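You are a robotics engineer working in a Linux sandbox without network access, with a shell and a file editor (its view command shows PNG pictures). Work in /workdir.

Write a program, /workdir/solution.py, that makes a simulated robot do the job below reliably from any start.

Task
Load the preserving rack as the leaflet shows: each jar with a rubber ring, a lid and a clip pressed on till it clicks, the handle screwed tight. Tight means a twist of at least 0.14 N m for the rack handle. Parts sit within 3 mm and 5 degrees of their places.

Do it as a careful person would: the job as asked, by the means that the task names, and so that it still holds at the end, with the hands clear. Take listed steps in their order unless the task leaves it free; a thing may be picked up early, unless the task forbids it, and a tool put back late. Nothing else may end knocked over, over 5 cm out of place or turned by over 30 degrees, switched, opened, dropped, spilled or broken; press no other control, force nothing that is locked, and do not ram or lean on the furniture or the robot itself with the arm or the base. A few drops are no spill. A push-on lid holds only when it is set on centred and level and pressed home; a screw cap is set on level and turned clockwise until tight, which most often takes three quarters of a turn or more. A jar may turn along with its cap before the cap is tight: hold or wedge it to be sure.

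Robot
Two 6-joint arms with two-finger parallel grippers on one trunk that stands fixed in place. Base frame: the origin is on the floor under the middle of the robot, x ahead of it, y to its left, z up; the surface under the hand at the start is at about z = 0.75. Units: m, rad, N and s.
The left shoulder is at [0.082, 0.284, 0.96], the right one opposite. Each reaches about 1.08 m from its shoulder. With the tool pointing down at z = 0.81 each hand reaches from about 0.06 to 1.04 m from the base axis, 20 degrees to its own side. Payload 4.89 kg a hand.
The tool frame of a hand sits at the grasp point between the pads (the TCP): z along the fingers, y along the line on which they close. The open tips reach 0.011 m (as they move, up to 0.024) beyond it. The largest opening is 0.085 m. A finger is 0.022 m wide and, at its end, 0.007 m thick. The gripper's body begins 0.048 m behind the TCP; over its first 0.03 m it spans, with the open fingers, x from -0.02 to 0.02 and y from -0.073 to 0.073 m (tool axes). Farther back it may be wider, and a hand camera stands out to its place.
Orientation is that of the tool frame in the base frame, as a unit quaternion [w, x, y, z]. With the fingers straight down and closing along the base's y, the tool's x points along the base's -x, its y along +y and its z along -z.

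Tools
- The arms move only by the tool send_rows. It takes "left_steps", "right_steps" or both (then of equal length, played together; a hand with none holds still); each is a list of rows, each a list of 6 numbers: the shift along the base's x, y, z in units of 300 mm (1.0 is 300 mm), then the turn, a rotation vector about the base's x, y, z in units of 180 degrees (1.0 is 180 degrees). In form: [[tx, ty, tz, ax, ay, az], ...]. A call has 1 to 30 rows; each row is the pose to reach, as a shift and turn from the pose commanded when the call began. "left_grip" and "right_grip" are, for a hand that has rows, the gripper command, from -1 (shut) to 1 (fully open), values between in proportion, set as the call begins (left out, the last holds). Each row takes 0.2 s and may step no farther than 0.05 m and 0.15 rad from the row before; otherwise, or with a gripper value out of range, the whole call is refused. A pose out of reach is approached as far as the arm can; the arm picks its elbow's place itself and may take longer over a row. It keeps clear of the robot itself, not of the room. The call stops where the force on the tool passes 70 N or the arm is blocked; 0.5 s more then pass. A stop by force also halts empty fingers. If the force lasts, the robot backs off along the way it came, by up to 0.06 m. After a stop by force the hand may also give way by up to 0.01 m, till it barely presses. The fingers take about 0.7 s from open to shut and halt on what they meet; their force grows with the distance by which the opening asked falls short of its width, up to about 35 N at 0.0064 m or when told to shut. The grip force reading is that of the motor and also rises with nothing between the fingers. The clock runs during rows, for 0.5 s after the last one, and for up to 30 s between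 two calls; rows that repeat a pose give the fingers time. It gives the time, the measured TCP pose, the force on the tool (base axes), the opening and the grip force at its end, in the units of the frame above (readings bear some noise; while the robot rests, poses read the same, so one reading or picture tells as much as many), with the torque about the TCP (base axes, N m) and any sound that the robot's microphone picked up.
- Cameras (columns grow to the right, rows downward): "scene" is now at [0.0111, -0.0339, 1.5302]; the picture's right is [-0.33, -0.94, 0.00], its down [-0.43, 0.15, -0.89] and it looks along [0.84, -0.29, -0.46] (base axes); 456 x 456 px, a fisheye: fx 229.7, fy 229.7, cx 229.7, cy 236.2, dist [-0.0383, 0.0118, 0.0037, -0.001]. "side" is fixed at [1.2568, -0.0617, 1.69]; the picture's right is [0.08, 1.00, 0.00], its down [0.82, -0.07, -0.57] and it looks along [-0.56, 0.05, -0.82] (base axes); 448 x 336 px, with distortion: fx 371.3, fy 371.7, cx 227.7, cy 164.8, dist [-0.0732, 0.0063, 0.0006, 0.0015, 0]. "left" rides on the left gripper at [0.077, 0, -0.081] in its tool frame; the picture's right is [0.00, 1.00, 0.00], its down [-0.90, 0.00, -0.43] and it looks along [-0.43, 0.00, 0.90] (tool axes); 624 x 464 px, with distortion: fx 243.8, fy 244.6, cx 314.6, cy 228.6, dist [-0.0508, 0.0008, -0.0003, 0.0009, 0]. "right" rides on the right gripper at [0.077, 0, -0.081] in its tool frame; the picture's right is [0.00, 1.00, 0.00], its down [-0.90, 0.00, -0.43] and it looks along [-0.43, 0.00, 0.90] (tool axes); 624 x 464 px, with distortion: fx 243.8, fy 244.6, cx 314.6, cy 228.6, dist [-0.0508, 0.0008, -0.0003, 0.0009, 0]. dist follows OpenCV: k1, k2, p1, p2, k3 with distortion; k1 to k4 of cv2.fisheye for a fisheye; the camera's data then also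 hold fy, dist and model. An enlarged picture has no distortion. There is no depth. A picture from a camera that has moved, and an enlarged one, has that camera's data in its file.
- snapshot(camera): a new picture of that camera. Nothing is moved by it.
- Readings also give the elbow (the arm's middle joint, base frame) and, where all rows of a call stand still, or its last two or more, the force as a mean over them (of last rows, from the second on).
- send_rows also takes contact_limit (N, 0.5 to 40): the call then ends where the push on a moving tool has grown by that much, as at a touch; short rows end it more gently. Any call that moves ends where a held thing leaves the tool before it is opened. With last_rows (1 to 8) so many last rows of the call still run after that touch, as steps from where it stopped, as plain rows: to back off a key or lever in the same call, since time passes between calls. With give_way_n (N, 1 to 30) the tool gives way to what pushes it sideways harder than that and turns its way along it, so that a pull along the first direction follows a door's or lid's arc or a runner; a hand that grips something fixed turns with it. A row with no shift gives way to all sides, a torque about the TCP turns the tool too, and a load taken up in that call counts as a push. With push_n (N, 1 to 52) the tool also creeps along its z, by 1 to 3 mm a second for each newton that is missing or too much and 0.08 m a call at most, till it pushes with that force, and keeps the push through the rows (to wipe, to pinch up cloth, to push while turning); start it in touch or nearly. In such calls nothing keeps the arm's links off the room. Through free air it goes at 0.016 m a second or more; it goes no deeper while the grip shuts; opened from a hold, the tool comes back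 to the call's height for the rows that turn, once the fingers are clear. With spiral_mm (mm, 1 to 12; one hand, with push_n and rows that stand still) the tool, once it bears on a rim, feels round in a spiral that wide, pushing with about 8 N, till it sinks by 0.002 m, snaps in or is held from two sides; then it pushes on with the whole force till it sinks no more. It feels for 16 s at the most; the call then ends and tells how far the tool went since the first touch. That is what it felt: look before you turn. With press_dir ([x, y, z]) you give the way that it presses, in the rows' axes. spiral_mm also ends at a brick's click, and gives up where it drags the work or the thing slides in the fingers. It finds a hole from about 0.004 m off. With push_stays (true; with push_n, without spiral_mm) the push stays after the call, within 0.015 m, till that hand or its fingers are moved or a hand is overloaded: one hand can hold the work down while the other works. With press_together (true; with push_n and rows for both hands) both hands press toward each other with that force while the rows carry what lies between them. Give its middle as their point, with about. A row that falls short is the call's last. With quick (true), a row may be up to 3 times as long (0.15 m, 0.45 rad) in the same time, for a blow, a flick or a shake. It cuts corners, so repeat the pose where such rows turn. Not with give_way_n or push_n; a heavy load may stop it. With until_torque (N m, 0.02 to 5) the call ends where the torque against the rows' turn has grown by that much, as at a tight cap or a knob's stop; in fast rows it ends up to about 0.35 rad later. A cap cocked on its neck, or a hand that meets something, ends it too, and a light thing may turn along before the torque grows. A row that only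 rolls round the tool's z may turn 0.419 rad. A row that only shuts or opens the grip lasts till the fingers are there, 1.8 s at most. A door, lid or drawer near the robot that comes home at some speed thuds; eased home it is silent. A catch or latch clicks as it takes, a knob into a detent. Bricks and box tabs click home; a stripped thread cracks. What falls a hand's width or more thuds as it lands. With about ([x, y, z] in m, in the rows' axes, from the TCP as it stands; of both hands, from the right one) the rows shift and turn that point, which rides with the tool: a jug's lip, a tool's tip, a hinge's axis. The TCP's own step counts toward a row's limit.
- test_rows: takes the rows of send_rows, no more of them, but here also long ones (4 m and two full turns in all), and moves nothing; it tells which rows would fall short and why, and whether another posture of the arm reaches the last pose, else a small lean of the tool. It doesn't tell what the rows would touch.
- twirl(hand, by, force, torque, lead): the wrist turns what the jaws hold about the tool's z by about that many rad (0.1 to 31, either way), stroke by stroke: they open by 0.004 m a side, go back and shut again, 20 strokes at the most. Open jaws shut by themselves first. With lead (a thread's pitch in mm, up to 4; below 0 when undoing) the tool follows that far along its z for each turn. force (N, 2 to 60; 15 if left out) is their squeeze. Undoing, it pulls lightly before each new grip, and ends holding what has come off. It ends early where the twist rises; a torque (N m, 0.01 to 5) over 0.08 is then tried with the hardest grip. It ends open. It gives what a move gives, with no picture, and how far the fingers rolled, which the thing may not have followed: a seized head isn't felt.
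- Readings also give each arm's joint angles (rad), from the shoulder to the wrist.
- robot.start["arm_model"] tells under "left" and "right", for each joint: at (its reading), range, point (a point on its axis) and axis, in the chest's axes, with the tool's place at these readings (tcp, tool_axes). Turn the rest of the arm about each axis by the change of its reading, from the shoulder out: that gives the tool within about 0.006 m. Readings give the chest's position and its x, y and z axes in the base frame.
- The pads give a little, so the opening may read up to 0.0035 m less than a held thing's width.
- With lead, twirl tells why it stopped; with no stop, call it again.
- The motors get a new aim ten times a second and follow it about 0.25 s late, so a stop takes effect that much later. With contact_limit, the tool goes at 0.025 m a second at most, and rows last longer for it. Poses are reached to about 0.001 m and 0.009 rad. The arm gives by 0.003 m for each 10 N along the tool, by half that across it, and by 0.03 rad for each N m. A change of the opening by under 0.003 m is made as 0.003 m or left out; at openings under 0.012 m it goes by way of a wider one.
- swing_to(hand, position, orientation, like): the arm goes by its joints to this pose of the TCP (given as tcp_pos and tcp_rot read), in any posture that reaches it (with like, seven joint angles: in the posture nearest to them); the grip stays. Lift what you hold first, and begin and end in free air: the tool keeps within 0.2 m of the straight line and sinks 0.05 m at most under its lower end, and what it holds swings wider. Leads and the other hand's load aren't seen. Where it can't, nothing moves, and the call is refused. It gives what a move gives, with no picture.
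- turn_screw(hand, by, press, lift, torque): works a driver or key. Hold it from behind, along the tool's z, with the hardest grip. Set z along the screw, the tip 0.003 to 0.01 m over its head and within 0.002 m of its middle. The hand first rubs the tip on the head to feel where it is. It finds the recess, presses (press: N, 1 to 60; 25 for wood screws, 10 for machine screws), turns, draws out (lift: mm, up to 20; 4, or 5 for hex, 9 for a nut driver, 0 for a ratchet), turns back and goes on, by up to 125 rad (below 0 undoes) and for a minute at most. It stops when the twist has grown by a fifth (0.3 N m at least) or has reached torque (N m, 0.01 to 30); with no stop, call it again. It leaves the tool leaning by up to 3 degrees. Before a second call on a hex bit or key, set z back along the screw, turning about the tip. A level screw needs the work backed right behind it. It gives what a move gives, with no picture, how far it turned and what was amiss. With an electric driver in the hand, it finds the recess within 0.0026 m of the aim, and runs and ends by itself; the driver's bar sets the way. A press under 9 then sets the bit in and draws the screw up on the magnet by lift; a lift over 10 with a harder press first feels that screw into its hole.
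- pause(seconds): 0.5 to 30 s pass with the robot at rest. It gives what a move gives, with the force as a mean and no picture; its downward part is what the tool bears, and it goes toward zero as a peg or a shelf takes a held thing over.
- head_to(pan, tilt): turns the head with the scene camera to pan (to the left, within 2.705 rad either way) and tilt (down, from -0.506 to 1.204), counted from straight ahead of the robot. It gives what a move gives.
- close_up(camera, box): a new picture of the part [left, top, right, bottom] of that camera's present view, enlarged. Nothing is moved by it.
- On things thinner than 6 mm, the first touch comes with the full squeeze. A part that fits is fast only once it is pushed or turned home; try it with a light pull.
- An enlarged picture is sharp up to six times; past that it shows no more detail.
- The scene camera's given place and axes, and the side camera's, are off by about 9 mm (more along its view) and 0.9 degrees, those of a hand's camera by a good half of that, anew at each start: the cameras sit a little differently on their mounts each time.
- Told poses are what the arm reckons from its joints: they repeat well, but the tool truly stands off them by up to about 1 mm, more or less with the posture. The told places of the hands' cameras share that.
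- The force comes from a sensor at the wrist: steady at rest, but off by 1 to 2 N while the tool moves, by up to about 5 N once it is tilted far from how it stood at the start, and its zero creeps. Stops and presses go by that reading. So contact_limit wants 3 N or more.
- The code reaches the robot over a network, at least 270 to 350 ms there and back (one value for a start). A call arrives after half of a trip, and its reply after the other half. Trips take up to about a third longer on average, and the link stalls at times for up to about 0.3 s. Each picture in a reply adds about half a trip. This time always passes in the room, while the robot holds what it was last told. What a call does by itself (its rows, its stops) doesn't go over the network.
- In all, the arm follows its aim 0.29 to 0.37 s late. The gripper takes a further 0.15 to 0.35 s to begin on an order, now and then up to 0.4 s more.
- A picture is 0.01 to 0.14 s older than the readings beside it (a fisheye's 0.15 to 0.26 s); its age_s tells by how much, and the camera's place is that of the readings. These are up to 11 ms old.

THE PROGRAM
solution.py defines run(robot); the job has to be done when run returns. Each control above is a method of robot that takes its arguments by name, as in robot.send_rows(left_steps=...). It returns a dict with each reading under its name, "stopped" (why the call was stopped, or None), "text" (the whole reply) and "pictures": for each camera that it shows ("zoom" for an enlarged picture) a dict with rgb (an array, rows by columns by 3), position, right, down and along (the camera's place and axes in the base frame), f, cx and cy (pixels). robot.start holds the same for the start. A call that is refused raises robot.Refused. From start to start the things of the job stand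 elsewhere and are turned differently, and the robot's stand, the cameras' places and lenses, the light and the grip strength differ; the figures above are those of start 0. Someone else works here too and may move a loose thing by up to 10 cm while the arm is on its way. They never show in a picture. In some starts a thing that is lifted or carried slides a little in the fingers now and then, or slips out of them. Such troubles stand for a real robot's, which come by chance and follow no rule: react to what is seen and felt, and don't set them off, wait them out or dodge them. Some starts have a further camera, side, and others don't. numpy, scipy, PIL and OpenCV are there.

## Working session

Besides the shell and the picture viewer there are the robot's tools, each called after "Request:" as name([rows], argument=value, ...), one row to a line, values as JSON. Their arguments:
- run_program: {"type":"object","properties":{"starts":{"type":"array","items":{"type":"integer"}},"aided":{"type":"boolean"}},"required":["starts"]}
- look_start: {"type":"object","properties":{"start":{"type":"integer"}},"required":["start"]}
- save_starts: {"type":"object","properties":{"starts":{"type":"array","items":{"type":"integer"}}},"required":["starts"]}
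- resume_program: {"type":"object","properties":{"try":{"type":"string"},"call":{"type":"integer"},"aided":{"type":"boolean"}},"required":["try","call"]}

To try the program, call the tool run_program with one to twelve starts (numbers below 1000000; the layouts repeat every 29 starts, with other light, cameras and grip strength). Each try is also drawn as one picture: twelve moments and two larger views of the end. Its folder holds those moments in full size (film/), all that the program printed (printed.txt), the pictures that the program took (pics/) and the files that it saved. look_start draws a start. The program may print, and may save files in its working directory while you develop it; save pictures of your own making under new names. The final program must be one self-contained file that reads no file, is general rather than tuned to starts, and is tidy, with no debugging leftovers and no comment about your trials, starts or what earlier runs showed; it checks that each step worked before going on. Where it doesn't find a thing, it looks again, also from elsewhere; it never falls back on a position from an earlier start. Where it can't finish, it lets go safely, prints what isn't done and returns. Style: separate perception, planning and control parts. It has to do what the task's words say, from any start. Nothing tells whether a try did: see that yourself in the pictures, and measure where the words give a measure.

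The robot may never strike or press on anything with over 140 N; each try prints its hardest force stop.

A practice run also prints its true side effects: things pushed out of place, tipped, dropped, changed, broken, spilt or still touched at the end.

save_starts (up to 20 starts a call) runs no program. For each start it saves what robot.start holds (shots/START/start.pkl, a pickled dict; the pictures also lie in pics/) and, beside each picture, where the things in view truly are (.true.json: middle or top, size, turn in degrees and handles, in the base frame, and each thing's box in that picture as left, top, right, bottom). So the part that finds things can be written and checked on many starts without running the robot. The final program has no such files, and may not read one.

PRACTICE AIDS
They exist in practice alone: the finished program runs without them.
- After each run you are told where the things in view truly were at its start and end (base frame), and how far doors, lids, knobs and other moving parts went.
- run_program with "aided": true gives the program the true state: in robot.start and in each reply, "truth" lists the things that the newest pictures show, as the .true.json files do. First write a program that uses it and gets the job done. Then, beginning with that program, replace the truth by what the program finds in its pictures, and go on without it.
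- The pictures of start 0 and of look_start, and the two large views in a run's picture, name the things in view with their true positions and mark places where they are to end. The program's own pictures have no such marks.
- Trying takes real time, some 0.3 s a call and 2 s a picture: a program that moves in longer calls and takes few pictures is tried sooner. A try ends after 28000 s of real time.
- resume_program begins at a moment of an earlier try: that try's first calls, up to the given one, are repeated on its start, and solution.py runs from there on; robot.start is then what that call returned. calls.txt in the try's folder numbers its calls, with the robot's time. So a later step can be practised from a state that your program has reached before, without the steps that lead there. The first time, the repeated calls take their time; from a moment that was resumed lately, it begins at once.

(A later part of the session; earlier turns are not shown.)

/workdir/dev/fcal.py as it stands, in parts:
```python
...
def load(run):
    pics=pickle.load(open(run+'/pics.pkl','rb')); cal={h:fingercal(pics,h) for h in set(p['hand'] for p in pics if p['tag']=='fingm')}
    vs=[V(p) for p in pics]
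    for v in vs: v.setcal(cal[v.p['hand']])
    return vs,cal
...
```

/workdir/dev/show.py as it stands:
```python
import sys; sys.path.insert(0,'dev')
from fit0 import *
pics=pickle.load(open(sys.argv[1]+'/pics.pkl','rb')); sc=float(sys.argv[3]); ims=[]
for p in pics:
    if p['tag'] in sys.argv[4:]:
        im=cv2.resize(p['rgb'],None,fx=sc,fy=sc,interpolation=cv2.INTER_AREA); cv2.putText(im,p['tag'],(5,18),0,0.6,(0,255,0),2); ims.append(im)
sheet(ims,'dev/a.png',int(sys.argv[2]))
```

View /workdir/start0/pics/000_side.png

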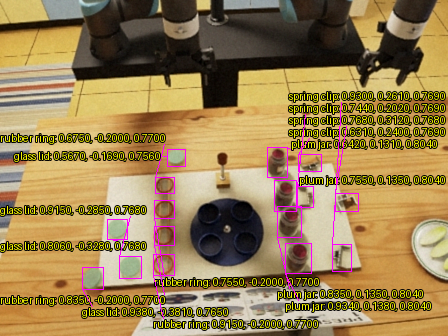

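```bash
cd /workdir && python3 - <<'E'
import json,glob,pickle,numpy as np
for s in range(29):
    T={}
    for f in glob.glob(f'shots/{s}/pics/*.true.json'):
        d=json.load(open(f)); d=d['things'] if isinstance(d,dict) else d
        for t in d: T[t['name']]=t
    st=pickle.load(open(f'shots/{s}/start.pkl','rb'))
    r0=min([t['centre'] for n,t in T.items() if 'ring' in n])
    o=f"{s} ring0 {r0[0]:.3f},{r0[1]:.2f} {'side' if 'side' in st['pictures'] else ''}\n"
    for k in('jar','lid','clip'):
        o+='   '+k+' '+' '.join(f"({t['centre'][0]*100:.0f},{t['centre'][1]*100:.0f},{(t['centre'][2]-.75)*1000:.0f}|y{t['yaw']:.0f} t{t['tilt']:.0f})" for n,t in sorted(T.items()) if k in n)+'\n'
    print(o,end='')
E
```

```text
0 ring0 0.915,-0.20 side
   jar (93,14,54|y-76 t0)
   lid (92,-28,18|y-90 t0)
   clip (93,26,19|y-22 t90)
1 ring0 0.915,-0.25 side
   jar (92,8,54|y-90 t0)
   lid (92,-39,18|y-97 t0)
   clip (93,21,19|y78 t90)
2 ring0 0.915,-0.30 side
   jar (92,4,54|y-90 t0)
   lid (95,-41,18|y173 t0)
   clip (92,12,19|y-33 t90)
3 ring0 0.915,-0.25 side
   jar (93,13,54|y-56 t0)
   lid (95,-42,14|y-115 t17)
   clip (95,24,19|y-177 t90)
4 ring0 0.946,0.21 side
   jar (96,8,54|y-90 t0)
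   lid (100,-35,18|y115 t0)
   clip (95,21,19|y57 t90)
5 ring0 0.938,0.29 side
   jar (98,16,54|y79 t0)
   lid (84,-28,18|y-113 t0)
   clip (94,29,19|y-113 t90)
6 ring0 0.845,0.14 side
   jar (94,1,54|y175 t0)
   lid (89,-51,18|y34 t0)
   clip (84,14,19|y166 t90)
7 ring0 0.915,-0.35 side
   jar (93,1,54|y-57 t0)
   lid (79,-52,18|y-85 t26)
   clip (95,13,19|y-37 t90)
8 ring0 0.915,-0.30 side
   jar (92,4,54|y-90 t0)
   lid (95,-45,18|y-92 t0)
   clip (96,12,18|y-25 t76)
9 ring0 0.758,0.16 side
   jar (94,-1,54|y20 t0)
   lid (93,-53,15|y180 t18)
   clip (76,16,19|y171 t90)
10 ring0 0.915,-0.25 side
   jar (92,8,54|y-90 t0)
   lid (94,-33,18|y20 t0)
   clip (96,24,17|y22 t91)
11 ring0 0.797,0.20 side
   jar (96,13,54|y75 t0)
   lid (94,-35,18|y-55 t0)
   clip (80,20,19|y-131 t90)
12 ring0 0.915,-0.25 side
   jar (93,8,54|y-14 t0)
   lid (96,-41,15|y160 t19)
   clip (96,23,16|y41 t91)
13 ring0 0.845,0.24 side
   jar (92,8,54|y-90 t0)
   lid (92,-36,18|y98 t0)
   clip (84,24,19|y-80 t90)
14 ring0 0.915,-0.25 side
   jar (92,8,54|y-90 t0)
   lid (92,-34,18|y-90 t0)
   clip (95,16,19|y179 t90)
15 ring0 0.965,-0.25 side
   jar (96,8,54|y-90 t0)
   lid (98,-39,18|y130 t0)
   clip (97,26,18|y-102 t91)
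16 ring0 0.915,-0.35 side
   jar (92,-2,54|y-90 t0)
   lid (77,-52,17|y-124 t25)
   clip (95,6,19|y-169 t90)
17 ring0 0.915,-0.30 side
   jar (92,4,54|y-90 t0)
   lid (76,-39,18|y156 t0)
   clip (92,12,32|y0 t0)
18 ring0 0.771,0.16 side
   jar (94,-0,54|y-17 t0)
   lid (94,-46,18|y-67 t0)
   clip (77,16,19|y52 t90)
19 ring0 0.871,0.14 side
   jar (96,4,54|y-90 t0)
   lid (90,-40,18|y-81 t0)
   clip (87,14,19|y143 t90)
20 ring0 0.815,0.11 side
   jar (96,-2,54|y-90 t0)
   lid (90,-52,17|y55 t25)
   clip (82,11,19|y-26 t90)
21 ring0 0.914,0.19 side
   jar (96,8,54|y-90 t0)
   lid (101,-39,17|y-78 t25)
   clip (91,19,19|y97 t90)
22 ring0 0.842,0.15 side
   jar (92,-2,54|y-90 t0)
   lid (92,-49,18|y-124 t0)
   clip (84,15,19|y-124 t90)
23 ring0 0.915,-0.20 side
   jar (92,14,54|y-90 t0)
   lid (95,-37,14|y157 t18)
   clip (92,22,32|y0 t0)
24 ring0 0.903,0.19 side
   jar (96,4,54|y-90 t0)
   lid (99,-40,18|y-6 t0)
   clip (90,19,19|y-118 t90)
25 ring0 0.915,-0.35 side
   jar (92,-0,54|y47 t0)
   lid (92,-51,18|y-49 t0)
   clip (95,12,19|y91 t90)
26 ring0 0.813,0.27 side
   jar (91,12,54|y172 t0)
   lid (93,-28,18|y33 t0)
   clip (81,27,19|y-161 t90)
27 ring0 0.838,0.19 side
   jar (92,4,54|y-90 t0)
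   lid (76,-48,16|y18 t22)
   clip (84,19,19|y92 t90)
28 ring0 0.821,0.28 side
   jar (94,14,54|y-71 t0)
   lid (94,-29,18|y95 t0)
   clip (82,28,19|y-128 t90)
```

```bash
cd /workdir && cat > dev/layouts.py <<'E'
import json,glob,pickle,numpy as np
def layout(s):
    T=[]
    for f in glob.glob(f'/workdir/shots/{s}/pics/*.true.json'):
        d=json.load(open(f)); d=d['things'] if isinstance(d,dict) else d
        for t in d:
            if not any(np.allclose(t['centre'],u['centre']) for u in T): T.append(t)
    return T
if __name__=='__main__':
  for s in range(29):
    T=layout(s)
    r0=min([t['centre'] for t in T if 'rubber' in t['name']])
    o=f"{s} r0 {r0[0]*100:.1f},{r0[1]*100:.0f}"
    for k in('jar','lid','clip'):
        o+=' |'+k[0].upper()+' '+' '.join(f"{t['centre'][0]*100:.0f},{t['centre'][1]*100:.0f}"+(f"(t{t['tilt']:.0f},y{t['yaw']:.0f})" if (k=='clip' and abs(t['tilt']-90)>3) or (k!='clip' and t['tilt']>3) else '') for t in sorted(T,key=lambda t:t['centre']) if k in t['name'])
    print(o)
E
python3 dev/layouts.py; python3 -c "
import json;print(json.dumps(json.load(open('shots/1/pics/000_side.true.json')))[:900])"; ls shots/1/pics; python3 - <<'E'
import pickle
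st=pickle.load(open('/workdir/shots/1/start.pkl','rb'))
print(st['arm_model']); print({k:(v.keys()) for k,v in st['pictures'].items()})
import numpy as np
for s in range(29):
    st=pickle.load(open(f'/workdir/shots/{s}/start.pkl','rb')); print(s,st['left_tcp_pos'],st['right_tcp_pos'],st['chest position'],st['head pan, tilt'],list(st['pictures']))
E
```

```text
0 r0 67.5,-20 |J 64,13 76,14 84,14 93,14 |L 57,-17 81,-33 92,-28 94,-38(t20,y76) |C 63,24 74,20 77,31(t76,y-70) 93,26
1 r0 67.5,-25 |J 57,20(t90,y90) 76,8 84,8 92,8 |L 67,-39 84,-34 86,-40 92,-39 |C 62,-1 85,22 93,21 94,14
2 r0 67.5,-30 |J 67,-22 75,8 84,4 92,4 |L 54,-15 76,-38 79,-46 95,-41 |C 62,-2(t74,y74) 80,21(t77,y106) 88,22(t117,y160) 92,12
3 r0 67.5,-25 |J 58,4 76,8 84,8 93,13 |L 64,-35 75,-36 87,-35 95,-42(t17,y-115) |C 66,-14 74,21 83,23 95,24
4 r0 72.5,-25 |J 62,5(t90,y-90) 80,8 89,11 96,8 |L 74,-17 80,-34 85,-43(t23,y25) 100,-35 |C 69,24 86,26 88,16(t0,y0) 95,21
5 r0 72.5,-20 |J 65,-0 80,14 88,14 98,16 |L 64,-17 79,-38(t18,y-142) 84,-28 94,-37(t25,y151) |C 75,30 80,22(t0,y0) 85,28 94,29
6 r0 67.5,-35 |J 59,-10 76,-2 86,-0 94,1 |L 73,-51 76,-44 84,-44 89,-51 |C 62,10(t79,y133) 80,8 84,14 90,16(t76,y-96)
7 r0 67.5,-35 |J 56,-4(t90,y96) 76,-2 84,1 93,1 |L 55,-18 79,-52(t26,y-85) 81,-44 91,-52 |C 64,-9 75,13 85,11 95,13
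8 r0 67.5,-30 |J 55,14(t90,y83) 76,4 84,4 92,4 |L 68,-43 76,-45 85,-42 95,-45 |C 58,5 75,18 86,20 96,12(t76,y-25)
9 r0 67.5,-35 |J 55,-24(t90,y81) 76,-2 84,-2 94,-1 |L 73,-52(t25,y111) 76,-44 83,-51 93,-53(t18,y180) |C 65,-8 76,16 86,13 96,12
10 r0 67.5,-25 |J 58,-10 76,8 84,8 92,8 |L 55,-19 75,-43(t20,y-170) 80,-34 94,-33 |C 64,17 76,26 89,16 96,24
11 r0 72.5,-25 |J 63,-12 80,8 88,8 96,13 |L 68,-33 79,-43(t21,y-49) 93,-43(t20,y-86) 94,-35 |C 67,-4(t117,y-89) 80,20 86,19 101,25
12 r0 67.5,-25 |J 59,8 76,8 85,7 93,8 |L 54,-32 76,-34 85,-43(t20,y18) 96,-41(t19,y160) |C 70,20 84,20 88,26 96,23
13 r0 67.5,-25 |J 58,-4 76,8 84,8 92,8 |L 65,-32 79,-34 80,-43(t24,y162) 92,-36 |C 59,-14 79,19 84,24 93,24
14 r0 67.5,-25 |J 60,10 76,6 84,8 92,8 |L 65,-34 76,-43(t20,y100) 84,-43(t22,y-70) 92,-34 |C 61,16 78,21 87,22 95,16
15 r0 72.5,-25 |J 65,22 80,8 88,8 96,8 |L 58,-7 86,-32 88,-41 98,-39 |C 65,6 83,17 84,25 97,26
16 r0 67.5,-35 |J 58,-12 76,-2 84,-2 92,-2 |L 68,-25 77,-52(t25,y-124) 83,-43 93,-50 |C 59,-21 84,11 94,15 95,6
17 r0 67.5,-30 |J 60,-26 76,4 84,4 92,4 |L 57,-38 76,-39 91,-39 92,-48(t21,y159) |C 60,-4 81,13 89,16 92,12(t0,y0)
18 r0 67.5,-35 |J 68,-7 76,-2 84,-2 94,-0 |L 57,-34 74,-53(t20,y-13) 84,-44 94,-46 |C 63,6(t122,y-97) 77,16 86,6 90,16
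19 r0 72.5,-30 |J 78,18 80,4 90,7 96,4 |L 71,-47 82,-45 90,-40 91,-48(t18,y63) |C 68,-19 87,14 90,19 100,19
20 r0 72.5,-35 |J 73,13 80,1 89,3 96,-2 |L 70,-53(t23,y59) 80,-53(t19,y14) 80,-44 90,-52(t25,y55) |C 66,-14(t102,y-105) 82,11 97,14 97,6
21 r0 72.5,-25 |J 70,20 80,8 88,8 96,8 |L 72,-15 84,-34 93,-41 101,-39(t25,y-78) |C 65,6 85,20 91,25 91,19
22 r0 67.5,-35 |J 59,8 76,-2 84,-2 92,-2 |L 72,-51 76,-44 83,-50 92,-49 |C 69,10 84,15 84,7 96,16
23 r0 67.5,-20 |J 54,22(t90,y-91) 76,14 84,14 92,14 |L 60,0(t14,y-54) 86,-38(t22,y26) 92,-28 95,-37(t18,y157) |C 61,9(t71,y89) 81,28 92,22(t0,y0) 94,26
24 r0 72.5,-30 |J 72,8 80,4 88,3 96,4 |L 77,-49(t17,y-118) 85,-48(t23,y1) 85,-38 99,-40 |C 64,-21 82,17 90,19 101,18(t77,y23)
25 r0 67.5,-35 |J 70,14 76,-2 83,-2 92,-0 |L 56,-31 83,-51 84,-44 92,-51 |C 67,-12 77,5 90,12 95,12
26 r0 67.5,-20 |J 66,-12 76,14 84,14 91,12 |L 67,-30 75,-36 83,-35 93,-28 |C 58,0 74,32 76,22(t0,y0) 81,27
27 r0 67.5,-30 |J 60,-23 75,5 84,4 92,4 |L 61,-14(t15,y82) 76,-38 76,-48(t22,y18) 88,-39 |C 62,11(t113,y-90) 75,18 84,19 91,21(t77,y68)
28 r0 67.5,-20 |J 68,8 76,14 87,14 94,14 |L 50,-25 76,-37 94,-29 95,-37(t19,y-106) |C 64,26 74,25 82,28 90,28
{"time_s": 0.0, "things": [{"name": "plum jar", "centre": [0.566, 0.205, 0.776], "size": [0.054, 0.053, 0.084], "yaw": 90.0, "tilt": 90, "foot_top_z": [0.739, 0.814], "box": [129, 136, 161, 157]}, {"name": "rubber ring", "centre": [0.675, -0.25, 0.77], "size": [0.054, 0.054, 0.003], "yaw": -90.0, "tilt": 0, "foot_top_z": [0.769, 0.772], "box": [229, 229, 254, 246]}, {"name": "glass lid", "centre": [0.669, -0.388, 0.768], "size": [0.054, 0.054, 0.013], "yaw": 47.0, "tilt": 0, "foot_top_z": [0.762, 0.775], "box": [254, 272, 283, 298]}, {"name": "plum jar", "centre": [0.755, 0.085, 0.804], "size": [0.054, 0.053, 0.084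], "yaw": -90.0, "tilt": 0, "foot_top_z": [0.762, 0.846], "box": [209, 129, 228, 162]}, {"name": "rubber ring", "centre": [0.755, -0.25, 0.77], "size": [0.054, 0.054, 0.003], "yaw": -90.0, "tilt": 0, "foot_top_z": [0.769, 0.772], "box": [261, 219, 286, 237]}, {"name": "glass li
000_left.json
000_left.png
000_left.true.json
000_right.json
000_right.png
000_right.true.json
000_scene.json
000_scene.png
000_scene.true.json
000_side.json
000_side.png
000_side.true.json
{'left': {'at': [-0.09721, 0.03491, 0.0, 1.86035, 1.89752, 1.5701, -0.09669], 'range': [[-2.96706, 2.96706], [-1.65806, 1.95477], [0.0, 0.0], [0.03491, 2.86234], [-1.15192, 4.76475], [-2.96706, 2.96706], [-3.05433, 3.05433]], 'point': [[0.06, 0.42, 0.0], [0.0734, 0.2827, 0.0], [0.0734, 0.2827, 0.0], [0.0755, 0.4145, 0.4247], [0.4453, 0.4505, 0.2997], [0.4576, 0.3241, 0.2997], [0.5573, 0.3338, 0.1999]], 'axis': [[0.0, 0.0, -1.0], [-0.097, 0.9953, 0.0], [0.0, 0.0, 0.0], [-0.097, 0.9953, 0.0], [0.097, -0.9953, 0.0], [0.9953, 0.097, 0.0021], [-0.0022, 0.0005, 1.0]], 'slides': [False, False, False, False, False, False, False], 'tcp': [0.5576, 0.3337, 0.0579], 'tool_axes': [[-1.0, -0.0005, -0.0022], [-0.0005, 1.0, -0.0005], [0.0022, -0.0005, -1.0]]}, 'right': {'at': [0.14905, 0.33859, 0.0, 1.42436, 1.76156, 1.56992, 0.14992], 'range': [[-2.96706, 2.96706], [-1.65806, 1.95477], [0.0, 0.0], [0.03491, 2.86234], [-1.15192, 4.76475], [-2.96706, 2.96706], [-3.05433, 3.05433]], 'point': [[0.06, -0.42, 0.0], [0.0395, -0.2835, 0.0], [0.0395, -0.2835, 0.0], [0.1986, -0.3921, 0.4009], [0.5791, -0.3349, 0.326], [0.5602, -0.2093, 0.326], [0.659, -0.1944, 0.2259]], 'axis': [[0.0, 0.0, 1.0], [-0.1486, 0.9889, 0.0], [0.0, 0.0, 0.0], [-0.1486, 0.9889, 0.0], [0.1486, -0.9889, 0.0], [-0.9889, -0.1486, 0.0014], [-0.0015, 0.0006, -1.0]],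 'slides': [False, False, False, False, False, False, False], 'tcp': [0.6587, -0.1943, 0.0838], 'tool_axes': [[-1.0, 0.0008, 0.0015], [0.0008, 1.0, 0.0006], [-0.0015, 0.0006, -1.0]]}}
{'scene': dict_keys(['position', 'right', 'down', 'along', 'f', 'cx', 'cy', 'fy', 'dist', 'model', 'age_s', 'rgb']), 'right': dict_keys(['position', 'right', 'down', 'along', 'f', 'cx', 'cy', 'fy', 'dist', 'model', 'age_s', 'rgb']), 'left': dict_keys(['position', 'right', 'down', 'along', 'f', 'cx', 'cy', 'fy', 'dist', 'model', 'age_s', 'rgb']), 'side': dict_keys(['position', 'right', 'down', 'along', 'f', 'cx', 'cy', 'fy', 'dist', 'model', 'age_s', 'rgb'])}
0 [0.6022, 0.3711, 1.0666] [0.5499, -0.1072, 1.0519] [0.0, 0.0001, 0.96] [-0.337, 0.475] ['scene', 'right', 'left', 'side']
1 [0.5576, 0.3336, 1.0178] [0.6586, -0.1944, 1.0439] [0.0002, 0.0001, 0.96] [-0.531, 1.08] ['scene', 'right', 'left', 'side']
2 [0.5469, 0.2433, 1.0624] [0.6445, -0.3472, 1.0814] [-0.0001, -0.0001, 0.9599] [-0.328, 1.019] ['scene', 'right', 'left', 'side']
3 [0.5361, 0.3308, 1.069] [0.5279, -0.1886, 1.0506] [-0.0, 0.0, 0.9602] [-0.426, 0.986] ['scene', 'right', 'left', 'side']
4 [0.6053, 0.2698, 1.0256] [0.612, -0.1806, 0.9985] [-0.0001, 0.0002, 0.96] [-0.244, 0.899] ['scene', 'right', 'left', 'side']
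5 [0.5711, 0.3888, 1.0195] [0.6559, -0.1973, 1.0325] [0.0, 0.0, 0.9599] [-0.044, 0.852] ['scene', 'right', 'left', 'side']
6 [0.5178, 0.2146, 1.0323] [0.6625, -0.2819, 1.0394] [-0.0001, 0.0001, 0.96] [-0.091, 0.869] ['scene', 'right', 'left', 'side']
7 [0.6183, 0.2401, 1.0898] [0.5857, -0.3181, 1.067] [0.0, 0.0001, 0.96] [-0.241, 0.977] ['scene', 'right', 'left', 'side']
8 [0.5007, 0.2522, 1.0668] [0.5407, -0.1458, 1.1051] [-0.0, 0.0001, 0.96] [-0.567, 0.714] ['scene', 'right', 'left', 'side']
9 [0.6921, 0.2087, 1.0174] [0.5894, -0.326, 1.0842] [-0.0, 0.0, 0.96] [-0.026, 0.412] ['scene', 'right', 'left', 'side']
10 [0.5573, 0.3336, 1.0867] [0.542, -0.1432, 1.0057] [-0.0, 0.0, 0.9602] [-0.225, 0.878] ['scene', 'right', 'left', 'side']
11 [0.6254, 0.2562, 1.0332] [0.6226, -0.2867, 1.0122] [-0.0, 0.0, 0.9601] [-0.063, 0.756] ['scene', 'right', 'left', 'side']
12 [0.509, 0.2356, 1.1045] [0.5322, -0.1743, 1.1047] [0.0001, 0.0, 0.9602] [-0.059, 0.77] ['scene', 'right', 'left', 'side']
13 [0.6668, 0.2825, 1.0215] [0.6758, -0.3115, 1.0584] [0.0001, -0.0001, 0.96] [-0.028, 0.918] ['scene', 'right', 'left', 'side']
14 [0.563, 0.3799, 1.0766] [0.5175, -0.2153, 1.0372] [0.0, -0.0, 0.9597] [-0.005, 0.773] ['scene', 'right', 'left', 'side']
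15 [0.5264, 0.304, 1.0453] [0.6876, -0.24, 1.0] [-0.0001, -0.0, 0.9599] [0.136, 0.862] ['scene', 'right', 'left', 'side']
16 [0.6194, 0.1485, 1.0079] [0.5867, -0.3326, 1.0514] [0.0, -0.0001, 0.9599] [0.054, 1.093] ['scene', 'right', 'left', 'side']
17 [0.6654, 0.2925, 1.0004] [0.5215, -0.2055, 1.0558] [0.0001, 0.0001, 0.96] [0.115, 0.817] ['scene', 'right', 'left', 'side']
18 [0.6023, 0.2459, 1.0766] [0.7127, -0.3676, 1.0097] [-0.0, -0.0001, 0.9601] [-0.407, 0.394] ['scene', 'right', 'left', 'side']
19 [0.6691, 0.3547, 1.0956] [0.4125, -0.6039, 1.017] [-0.0, -0.0002, 0.96] [-0.429, 1.07] ['scene', 'right', 'left', 'side']
20 [0.6379, 0.2079, 1.0615] [0.5922, -0.2735, 1.0816] [-0.0, 0.0001, 0.9599] [-0.616, 0.986] ['scene', 'right', 'left', 'side']
21 [0.5027, 0.3405, 1.0994] [0.5442, -0.1311, 1.069] [-0.0001, -0.0, 0.96] [-0.005, 0.754] ['scene', 'right', 'left', 'side']
22 [0.5837, 0.2424, 1.0022] [0.529, -0.1853, 1.0811] [-0.0002, 0.0, 0.96] [-0.529, 0.653] ['scene', 'right', 'left', 'side']
23 [0.6387, 0.3271, 1.0277] [0.5504, -0.1057, 1.0731] [-0.0, -0.0003, 0.9599] [-0.265, 0.92] ['scene', 'right', 'left', 'side']
24 [0.6338, 0.2369, 1.0587] [0.6749, -0.3238, 1.068] [0.0, 0.0, 0.96] [-0.244, 0.997] ['scene', 'right', 'left', 'side']
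25 [0.5524, 0.2208, 1.0342] [0.6201, -0.3235, 1.0401] [-0.0, 0.0001, 0.96] [0.04, 0.888] ['scene', 'right', 'left', 'side']
26 [0.5518, 0.2883, 1.004] [0.6022, -0.1896, 1.0511] [0.0, -0.0, 0.9602] [-0.049, 0.503] ['scene', 'right', 'left', 'side']
27 [0.5797, 0.1934, 1.0715] [0.6052, -0.2381, 1.0276] [0.0001, 0.0001, 0.9601] [0.195, 0.81] ['scene', 'right', 'left', 'side']
28 [0.5899, 0.3059, 1.0479] [0.5538, -0.0855, 1.0164] [0.0, -0.0001, 0.9599] [-0.04, 0.808] ['scene', 'right', 'left', 'side']
```

```bash
cd /workdir && python3 dev/show.py runs/008_start26 3 0.7 clip clipheld cliphover clipon; python3 - <<'E'
import pickle
for r in('008_start26','006_start0','006_start4'):
    pics=pickle.load(open(f'/workdir/runs/{r}/pics.pkl','rb')); print(r,[(p['tag'],p['hand'][0]) for p in pics if p['tag']])
E
ls runs/005_start0/pics; python3 - <<'E'
import cv2,numpy as np
ims=[cv2.imread(f'/workdir/shots/{s}/pics/000_side.png') for s in (1,2,4,5,7,9,11,16,20)]
cv2.imwrite('/workdir/dev/b.png',np.vstack([np.hstack(ims[i:i+3]) for i in (0,3,6)]))
E
```

```text
008_start26 [('fing', 'l'), ('fingz', 'l'), ('fingz', 'l'), ('fingm', 'l'), ('fing', 'r'), ('fingz', 'r'), ('fingz', 'r'), ('fingm', 'r'), ('side', 'r'), ('sidez', 'r'), ('side', 'r'), ('sidez', 'r'), ('handle', 'r'), ('handle', 'r'), ('handle', 'r'), ('jar', 'l'), ('held', 'l'), ('jarheld', 'l'), ('held', 'l'), ('jarwell', 'l'), ('ringgrip', 'r'), ('ringgrip', 'r'), ('ringgrip', 'r'), ('ringgrip', 'r'), ('ringhover', 'r'), ('ringdown', 'r'), ('ringon', 'r'), ('lid', 'r'), ('lidhover', 'r'), ('liddown', 'r'), ('lidon', 'r'), ('clip', 'l'), ('clipheld', 'l'), ('cliphover', 'l'), ('clipdown', 'l'), ('clipdown', 'l'), ('clipon', 'l')]
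006_start0 [('cal', 'r'), ('cal', 'r'), ('cal', 'r'), ('cal', 'r'), ('cal', 'r'), ('cal', 'r'), ('cal', 'r'), ('cal', 'r'), ('cal', 'r'), ('cal', 'r'), ('fing', 'r'), ('fingz', 'r'), ('fingz', 'r'), ('fing', 'r'), ('fingz', 'r'), ('fing', 'r'), ('fingz', 'r'), ('cal', 'l'), ('cal', 'l'), ('cal', 'l'), ('cal', 'l'), ('cal', 'l'), ('cal', 'l'), ('cal', 'l'), ('cal', 'l'), ('cal', 'l'), ('cal', 'l'), ('fing', 'l'), ('fingz', 'l'), ('fingz', 'l'), ('fing', 'l'), ('fingz', 'l'), ('fing', 'l'), ('fingz', 'l')]
006_start4 [('cal', 'r'), ('cal', 'r'), ('cal', 'r'), ('cal', 'r'), ('cal', 'r'), ('cal', 'r'), ('cal', 'r'), ('cal', 'r'), ('cal', 'r'), ('cal', 'r'), ('fing', 'r'), ('fingz', 'r'), ('fingz', 'r'), ('fing', 'r'), ('fingz', 'r'), ('fing', 'r'), ('fingz', 'r'), ('cal', 'l'), ('cal', 'l'), ('cal', 'l'), ('cal', 'l'), ('cal', 'l'), ('cal', 'l'), ('cal', 'l'), ('cal', 'l'), ('cal', 'l'), ('cal', 'l'), ('fing', 'l'), ('fingz', 'l'), ('fingz', 'l'), ('fing', 'l'), ('fingz', 'l'), ('fing', 'l'), ('fingz', 'l')]
000_left.json
000_left.png
000_right.json
000_right.png
000_scene.json
000_scene.png
000_side.json
000_side.png
002_right.json
002_right.png
003_zoom.json
003_zoom.png
004_zoom.json
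004_zoom.png
005_zoom.json
005_zoom.png
006_zoom.json
006_zoom.png
007_zoom.json
007_zoom.png
010_right.json
010_right.png
011_zoom.json
011_zoom.png
012_zoom.json
012_zoom.png
013_zoom.json
013_zoom.png
017_left.json
017_left.png
018_zoom.json
018_zoom.png
019_zoom.json
019_zoom.png
022_left.json
022_left.png
023_zoom.json
023_zoom.png
024_zoom.json
024_zoom.png
025_zoom.json
025_zoom.png
```

View /workdir/dev/a.png

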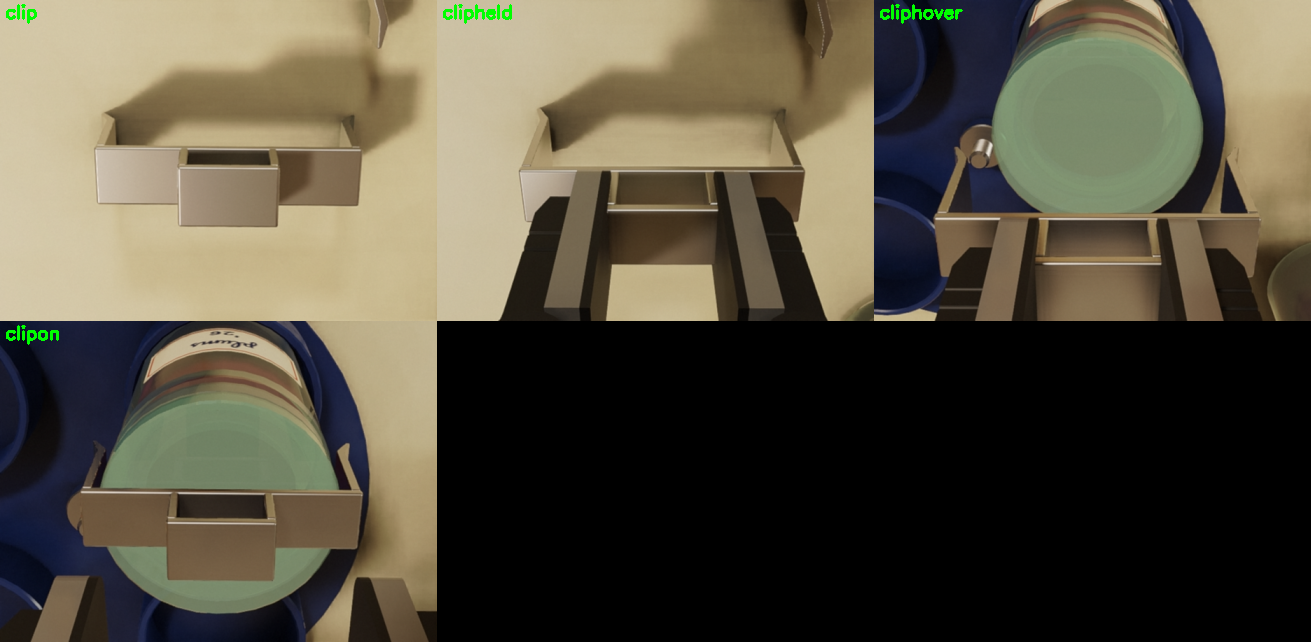

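View /workdir/dev/b.png

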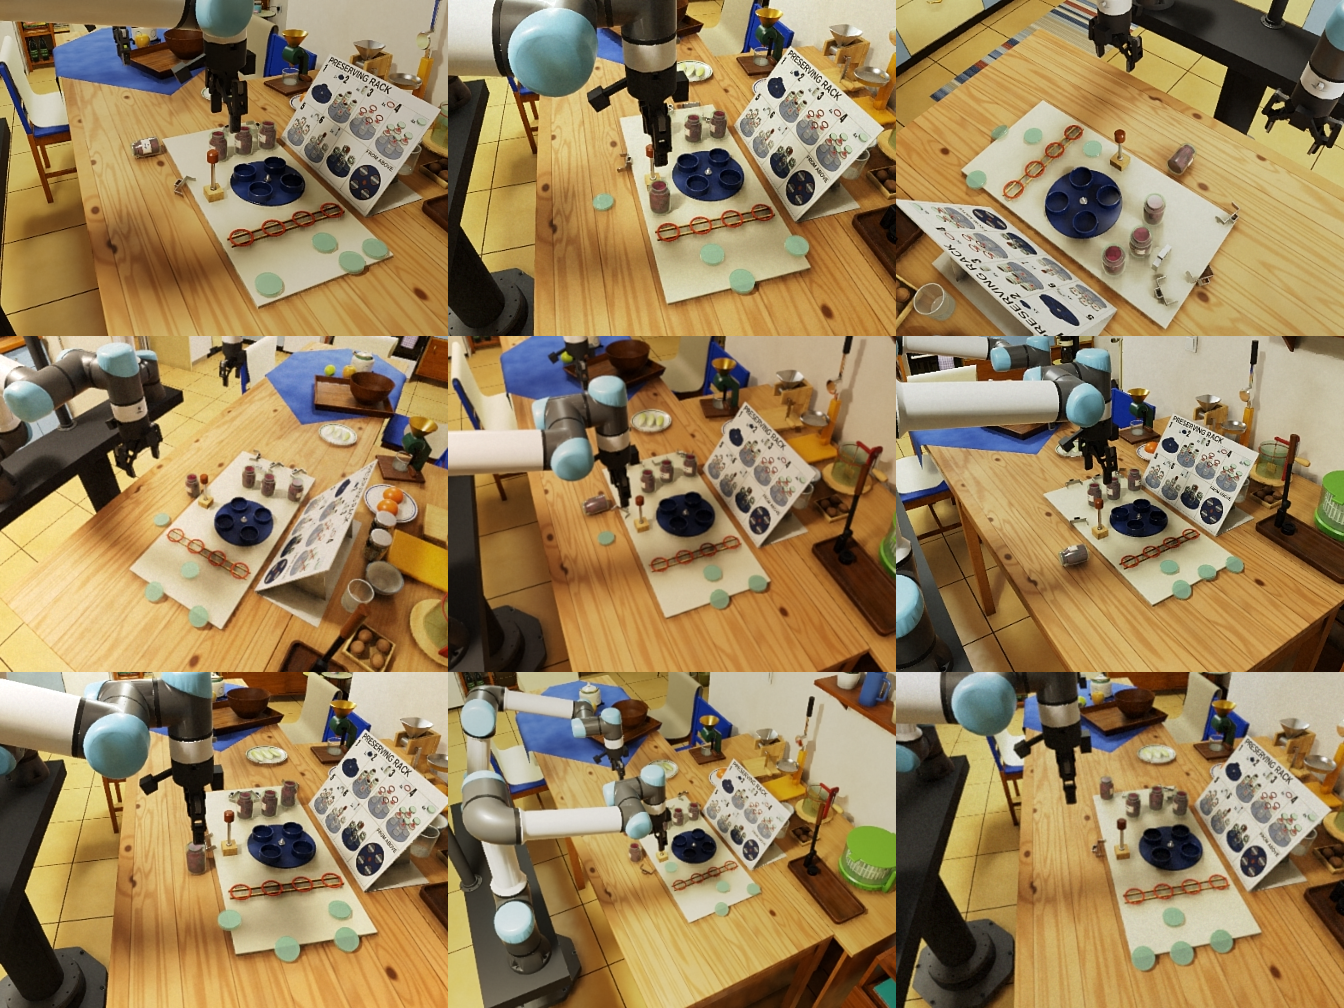

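```bash
mkdir -p /workdir/dev/src && cd /workdir/dev/src && df -h /workdir | tail -1 && cat > 10_geometry.py <<'E'
"""Loads the preserving rack: four jars, each with ring, lid and clip, then the handle.

Parts of this file: geometry, perception, planning, control and the task itself.
Units are metres, radians and newtons; a pose is a 4 x 4 matrix in the base frame.
"""
import itertools
from dataclasses import dataclass, field

import cv2
import numpy as np
from scipy.spatial.transform import Rotation

# ======================================================================================
# Geometry
# ======================================================================================
MM = 1e-3
DEG = np.pi / 180
X, Y, Z = np.eye(3)


def frame(position=(0, 0, 0), turn=(0, 0, 0)):
    """The pose with this position and rotation vector."""
    pose = np.eye(4)
    pose[:3, :3] = cv2.Rodrigues(np.asarray(turn, float))[0]
    pose[:3, 3] = position
    return pose


def turned(turn):
    return frame(turn=turn)


def shifted(pose, shift):
    pose = pose.copy()
    pose[..., :3, 3] += shift
    return pose


def inverse(pose):
    return np.linalg.inv(pose)


def carry(pose, points):
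    """Points given in the pose's own axes, in the base frame (for one pose or many)."""
    return points @ np.swapaxes(pose[..., :3, :3], -1, -2) + pose[..., None, :3, 3]


def difference(start, end):
    """Shift and rotation vector, in base axes, that lead from one pose to the other."""
    turn = Rotation.from_matrix(end[:3, :3] @ start[:3, :3].T).as_rotvec()
    return end[:3, 3] - start[:3, 3], turn


def nudged(pose, shift, turn):
    """The pose shifted, and turned about its own origin, in base axes."""
    result = shifted(pose, shift)
    result[:3, :3] = turned(turn)[:3, :3] @ pose[:3, :3]
    return result


def between(start, end, share):
    shift, turn = difference(start, end)
    return nudged(start, share * shift, share * turn)


def norm(vectors):
    return np.linalg.norm(vectors, axis=-1)


def unit(vectors):
    return vectors / (norm(vectors)[..., None] + 1e-12)


def dot(a, b):
    return np.sum(a * b, axis=-1)


def angle(a, b):
    return np.arccos(np.clip(dot(unit(a), unit(b)), -1, 1))


def grid(*axes):
    return np.stack(np.meshgrid(*axes, indexing="ij"), -1).reshape(-1, len(axes))


def pointing(position, z_axis, x_hint):
    """The pose with this z axis whose x axis comes nearest to the hint."""
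    z = unit(np.asarray(z_axis, float))
    y = unit(np.cross(z, x_hint))
    pose = frame(position)
    pose[:3, :3] = np.column_stack([np.cross(y, z), y, z])
    return pose
E
cat > 40_kinematics.py <<'E'


class Kinematics:
    """One arm. Its angles are heading, shoulder, elbow, wrist dip, wrist swing and spin."""

    UPPER, FORE, WRIST, TOOL, OFFSET = 0.425, 0.3922, 0.0997, 0.2420, 0.1333

    def __init__(self, shoulder):
        self.base = np.asarray(shoulder, float)
        self.offset = -np.sign(self.base[1]) * self.OFFSET

    @staticmethod
    def _plane(heading):
        c, s, zero = np.cos(heading), np.sin(heading), 0 * heading
        return np.stack([c, s, zero], -1), np.stack([-s, c, zero], -1)

    def angles(self, poses):
        """The angles for one tool pose or many; the elbow's is NaN out of reach."""
        x, z = poses[..., :3, 0], poses[..., :3, 2]
        wrist = poses[..., :3, 3] - self.TOOL * z - self.base
        with np.errstate(invalid="ignore"):
            heading = (np.arctan2(wrist[..., 1], wrist[..., 0])
                       - np.arcsin(self.offset / norm(wrist[..., :2])))
            out, side = self._plane(heading)
            link = unit(np.cross(z, side))
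            end = wrist - self.WRIST * link
            reach, height = dot(end, out), end[..., 2]
            elbow = np.arccos((reach ** 2 + height ** 2 - self.UPPER ** 2 - self.FORE ** 2)
                              / (2 * self.UPPER * self.FORE))
        shoulder = np.arctan2(reach, height) - np.arctan2(
            self.FORE * np.sin(elbow), self.UPPER + self.FORE * np.cos(elbow))
        dip = np.arctan2(-link[..., 2], dot(link, out))
        swing = np.arcsin(np.clip(dot(z, side), -1, 1))
        spin = np.arctan2(dot(np.cross(x, link), z), -dot(link, x))
        return np.stack([heading, shoulder, elbow, dip, swing, spin], -1)

    def chain(self, angles):
        """The tool pose for these angles, and where the elbow and the wrist joints are."""
        heading, shoulder, elbow, dip, swing, spin = np.moveaxis(angles, -1, 0)[..., None]
        out, side = self._plane(heading[..., 0])
        knee = self.base + self.UPPER * (np.sin(shoulder) * out + np.cos(shoulder) * Z)
        end = knee + self.FORE * (np.sin(shoulder + elbow) * out + np.cos(shoulder + elbow) * Z)
        link = np.cos(dip) * out - np.sin(dip) * Z
        wrist = end + self.offset * side + self.WRIST * link
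        z = np.cos(swing) * np.cross(side, link) + np.sin(swing) * side
        x = -np.cos(spin) * link + np.sin(spin) * np.cross(link, z)
        poses = np.zeros(angles.shape[:-1] + (4, 4))
        poses[..., :3, :] = np.stack([x, np.cross(z, x), z, wrist + self.TOOL * z], -1)
        poses[..., 3, 3] = 1
        return poses, np.stack([knee, end, end + self.offset * side, wrist], -2)
E
cd /workdir && python3 - <<'E'
import pickle
exec(open('dev/src/10_geometry.py').read()); exec(open('dev/src/40_kinematics.py').read())
np.set_printoptions(suppress=True,precision=4,linewidth=150)
def pose(r,h):
    T=frame(r[h+'_tcp_pos']); q=r[h+'_tcp_rot']; T[:3,:3]=Rotation.from_quat(np.roll(q,-1)).as_matrix(); return T
rs=[p['read'] for run in('006_start0','008_start26','009_start16') for p in pickle.load(open(f'runs/{run}/pics.pkl','rb'))]
for h,y in(('left',.42),('right',-.42)):
    K=Kinematics([.06,y,.96]); E=[];F=[]
    for r in rs:
        T=pose(r,h); a=K.angles(T); q=np.delete(r[h+'_joint angles'],2); s=1 if h=='right' else -1
        b=np.array([s*q[0],q[1],q[2],q[1]+q[2]-q[3],s*(q[4]-np.pi/2),s*q[5]])
        E.append(a-b); F.append(K.chain(b)[0][:3,3]-T[:3,3]); assert np.allclose(K.chain(a)[0],T,atol=1e-6)
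    print(h,np.abs(E).max(0),np.abs(F).max(0),np.mean(F,0)); 
    k=np.abs(E).max(1).argmax(); print(K.angles(pose(rs[k],h)),rs[k][h+'_joint angles'])
    print('min elbow',min(r[h+'_joint angles'][3] for r in rs))
E
```

```text
/dev/vda        252G  2.2G   79G   3% /
left [0.0032 0.0035 0.005  0.0038 0.6954 0.0043] [0.0707 0.1657 0.001 ] [0.0001 0.004  0.    ]
[ 0.0266  0.3103  1.6147  0.0104 -0.3476  0.0325] [-0.028, 0.309, 0.0, 1.616, 1.918, 1.223, -0.033]
min elbow 0.316
right [0.0025 0.0029 0.0043 0.0031 2.3307 0.0032] [0.0933 0.436  0.0016] [ 0.0012 -0.0144  0.0001]
[ 0.213   0.307   1.9003 -0.5294  1.1649 -1.0079] [0.211, 0.305, 0.0, 1.902, 2.735, 0.405, -1.011]
min elbow 0.545
```

```bash
cd /workdir && cat > dev/exp_survey.py <<'E'

import pickle
def pose_of(r,h):
    T=frame(r[h+'_tcp_pos']); T[:3,:3]=Rotation.from_quat(np.roll(r[h+'_tcp_rot'],-1)).as_matrix(); return T
def run(robot):
    S={'r':robot.start}; K={h:Kinematics([.06,y,.96]) for h,y in(('left',.42),('right',-.42))}; pics=[]
    def go(h,T):
        a,b=K[h].angles(pose_of(S['r'],h)),K[h].angles(T); assert np.isfinite(b).all(),T
        n=int(np.ceil(max(np.abs(b-a).max()/0.1,norm(T[:3,3]-pose_of(S['r'],h)[:3,3])/0.035)))+1
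        P=list(K[h].chain(a+(b-a)*np.arange(1,n+1)[:,None]/n)[0])+[T]*2
        while P:
            c=pose_of(S['r'],h); rows=[list(np.r_[d/0.3,w/np.pi]) for d,w in(difference(c,p) for p in P[:24])]; P=P[24:]
            S['r']=robot.send_rows(**{h+'_steps':rows})
    def keep(p,h,tag,**k):
        p=dict(p); p['png']=cv2.imencode('.png',p.pop('rgb'))[1]; p.update(hand=h,tag=tag,tcp=pose_of(S['r'],h),**k); pics.append(p)
    def zoom(h,box,tag): keep(robot.close_up(camera=h,box=box)['pictures']['zoom'],h,tag,box=box)
    for h,y in(('left',.5),('right',-.6)):
        go(h,pointing([.42,y,.98],-Z,-X))
        for b in([140,200,490,460],[150,240,290,344],[340,240,480,344]): zoom(h,b,'fing')
    for h,y,s in(('right',-.45,1),('right',-.15,1),('left',.2,-1)):
        eye=np.array([.72,y,1.23]); T=pointing([0,0,0],-Z+s*Y*0.09,s*Y); T[:3,3]=eye-T[:3,:3]@[.077,0,-.0814]
        go(h,T); keep(robot.snapshot(camera=h)['pictures'][h],h,'wide')
        zoom(h,[130,0,500,270],'all')
        for b in([130,10,320,150],[305,10,495,150],[130,125,320,265],[305,125,495,265]): zoom(h,b,'tile')
        if y==-.15: go(h,pointing([.42,-.6,.98],-Z,-X))
    pickle.dump(pics,open('pics.pkl','wb'))
E
cat dev/src/10_geometry.py dev/src/40_kinematics.py dev/exp_survey.py > solution.py
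```

```text
(no output)
```

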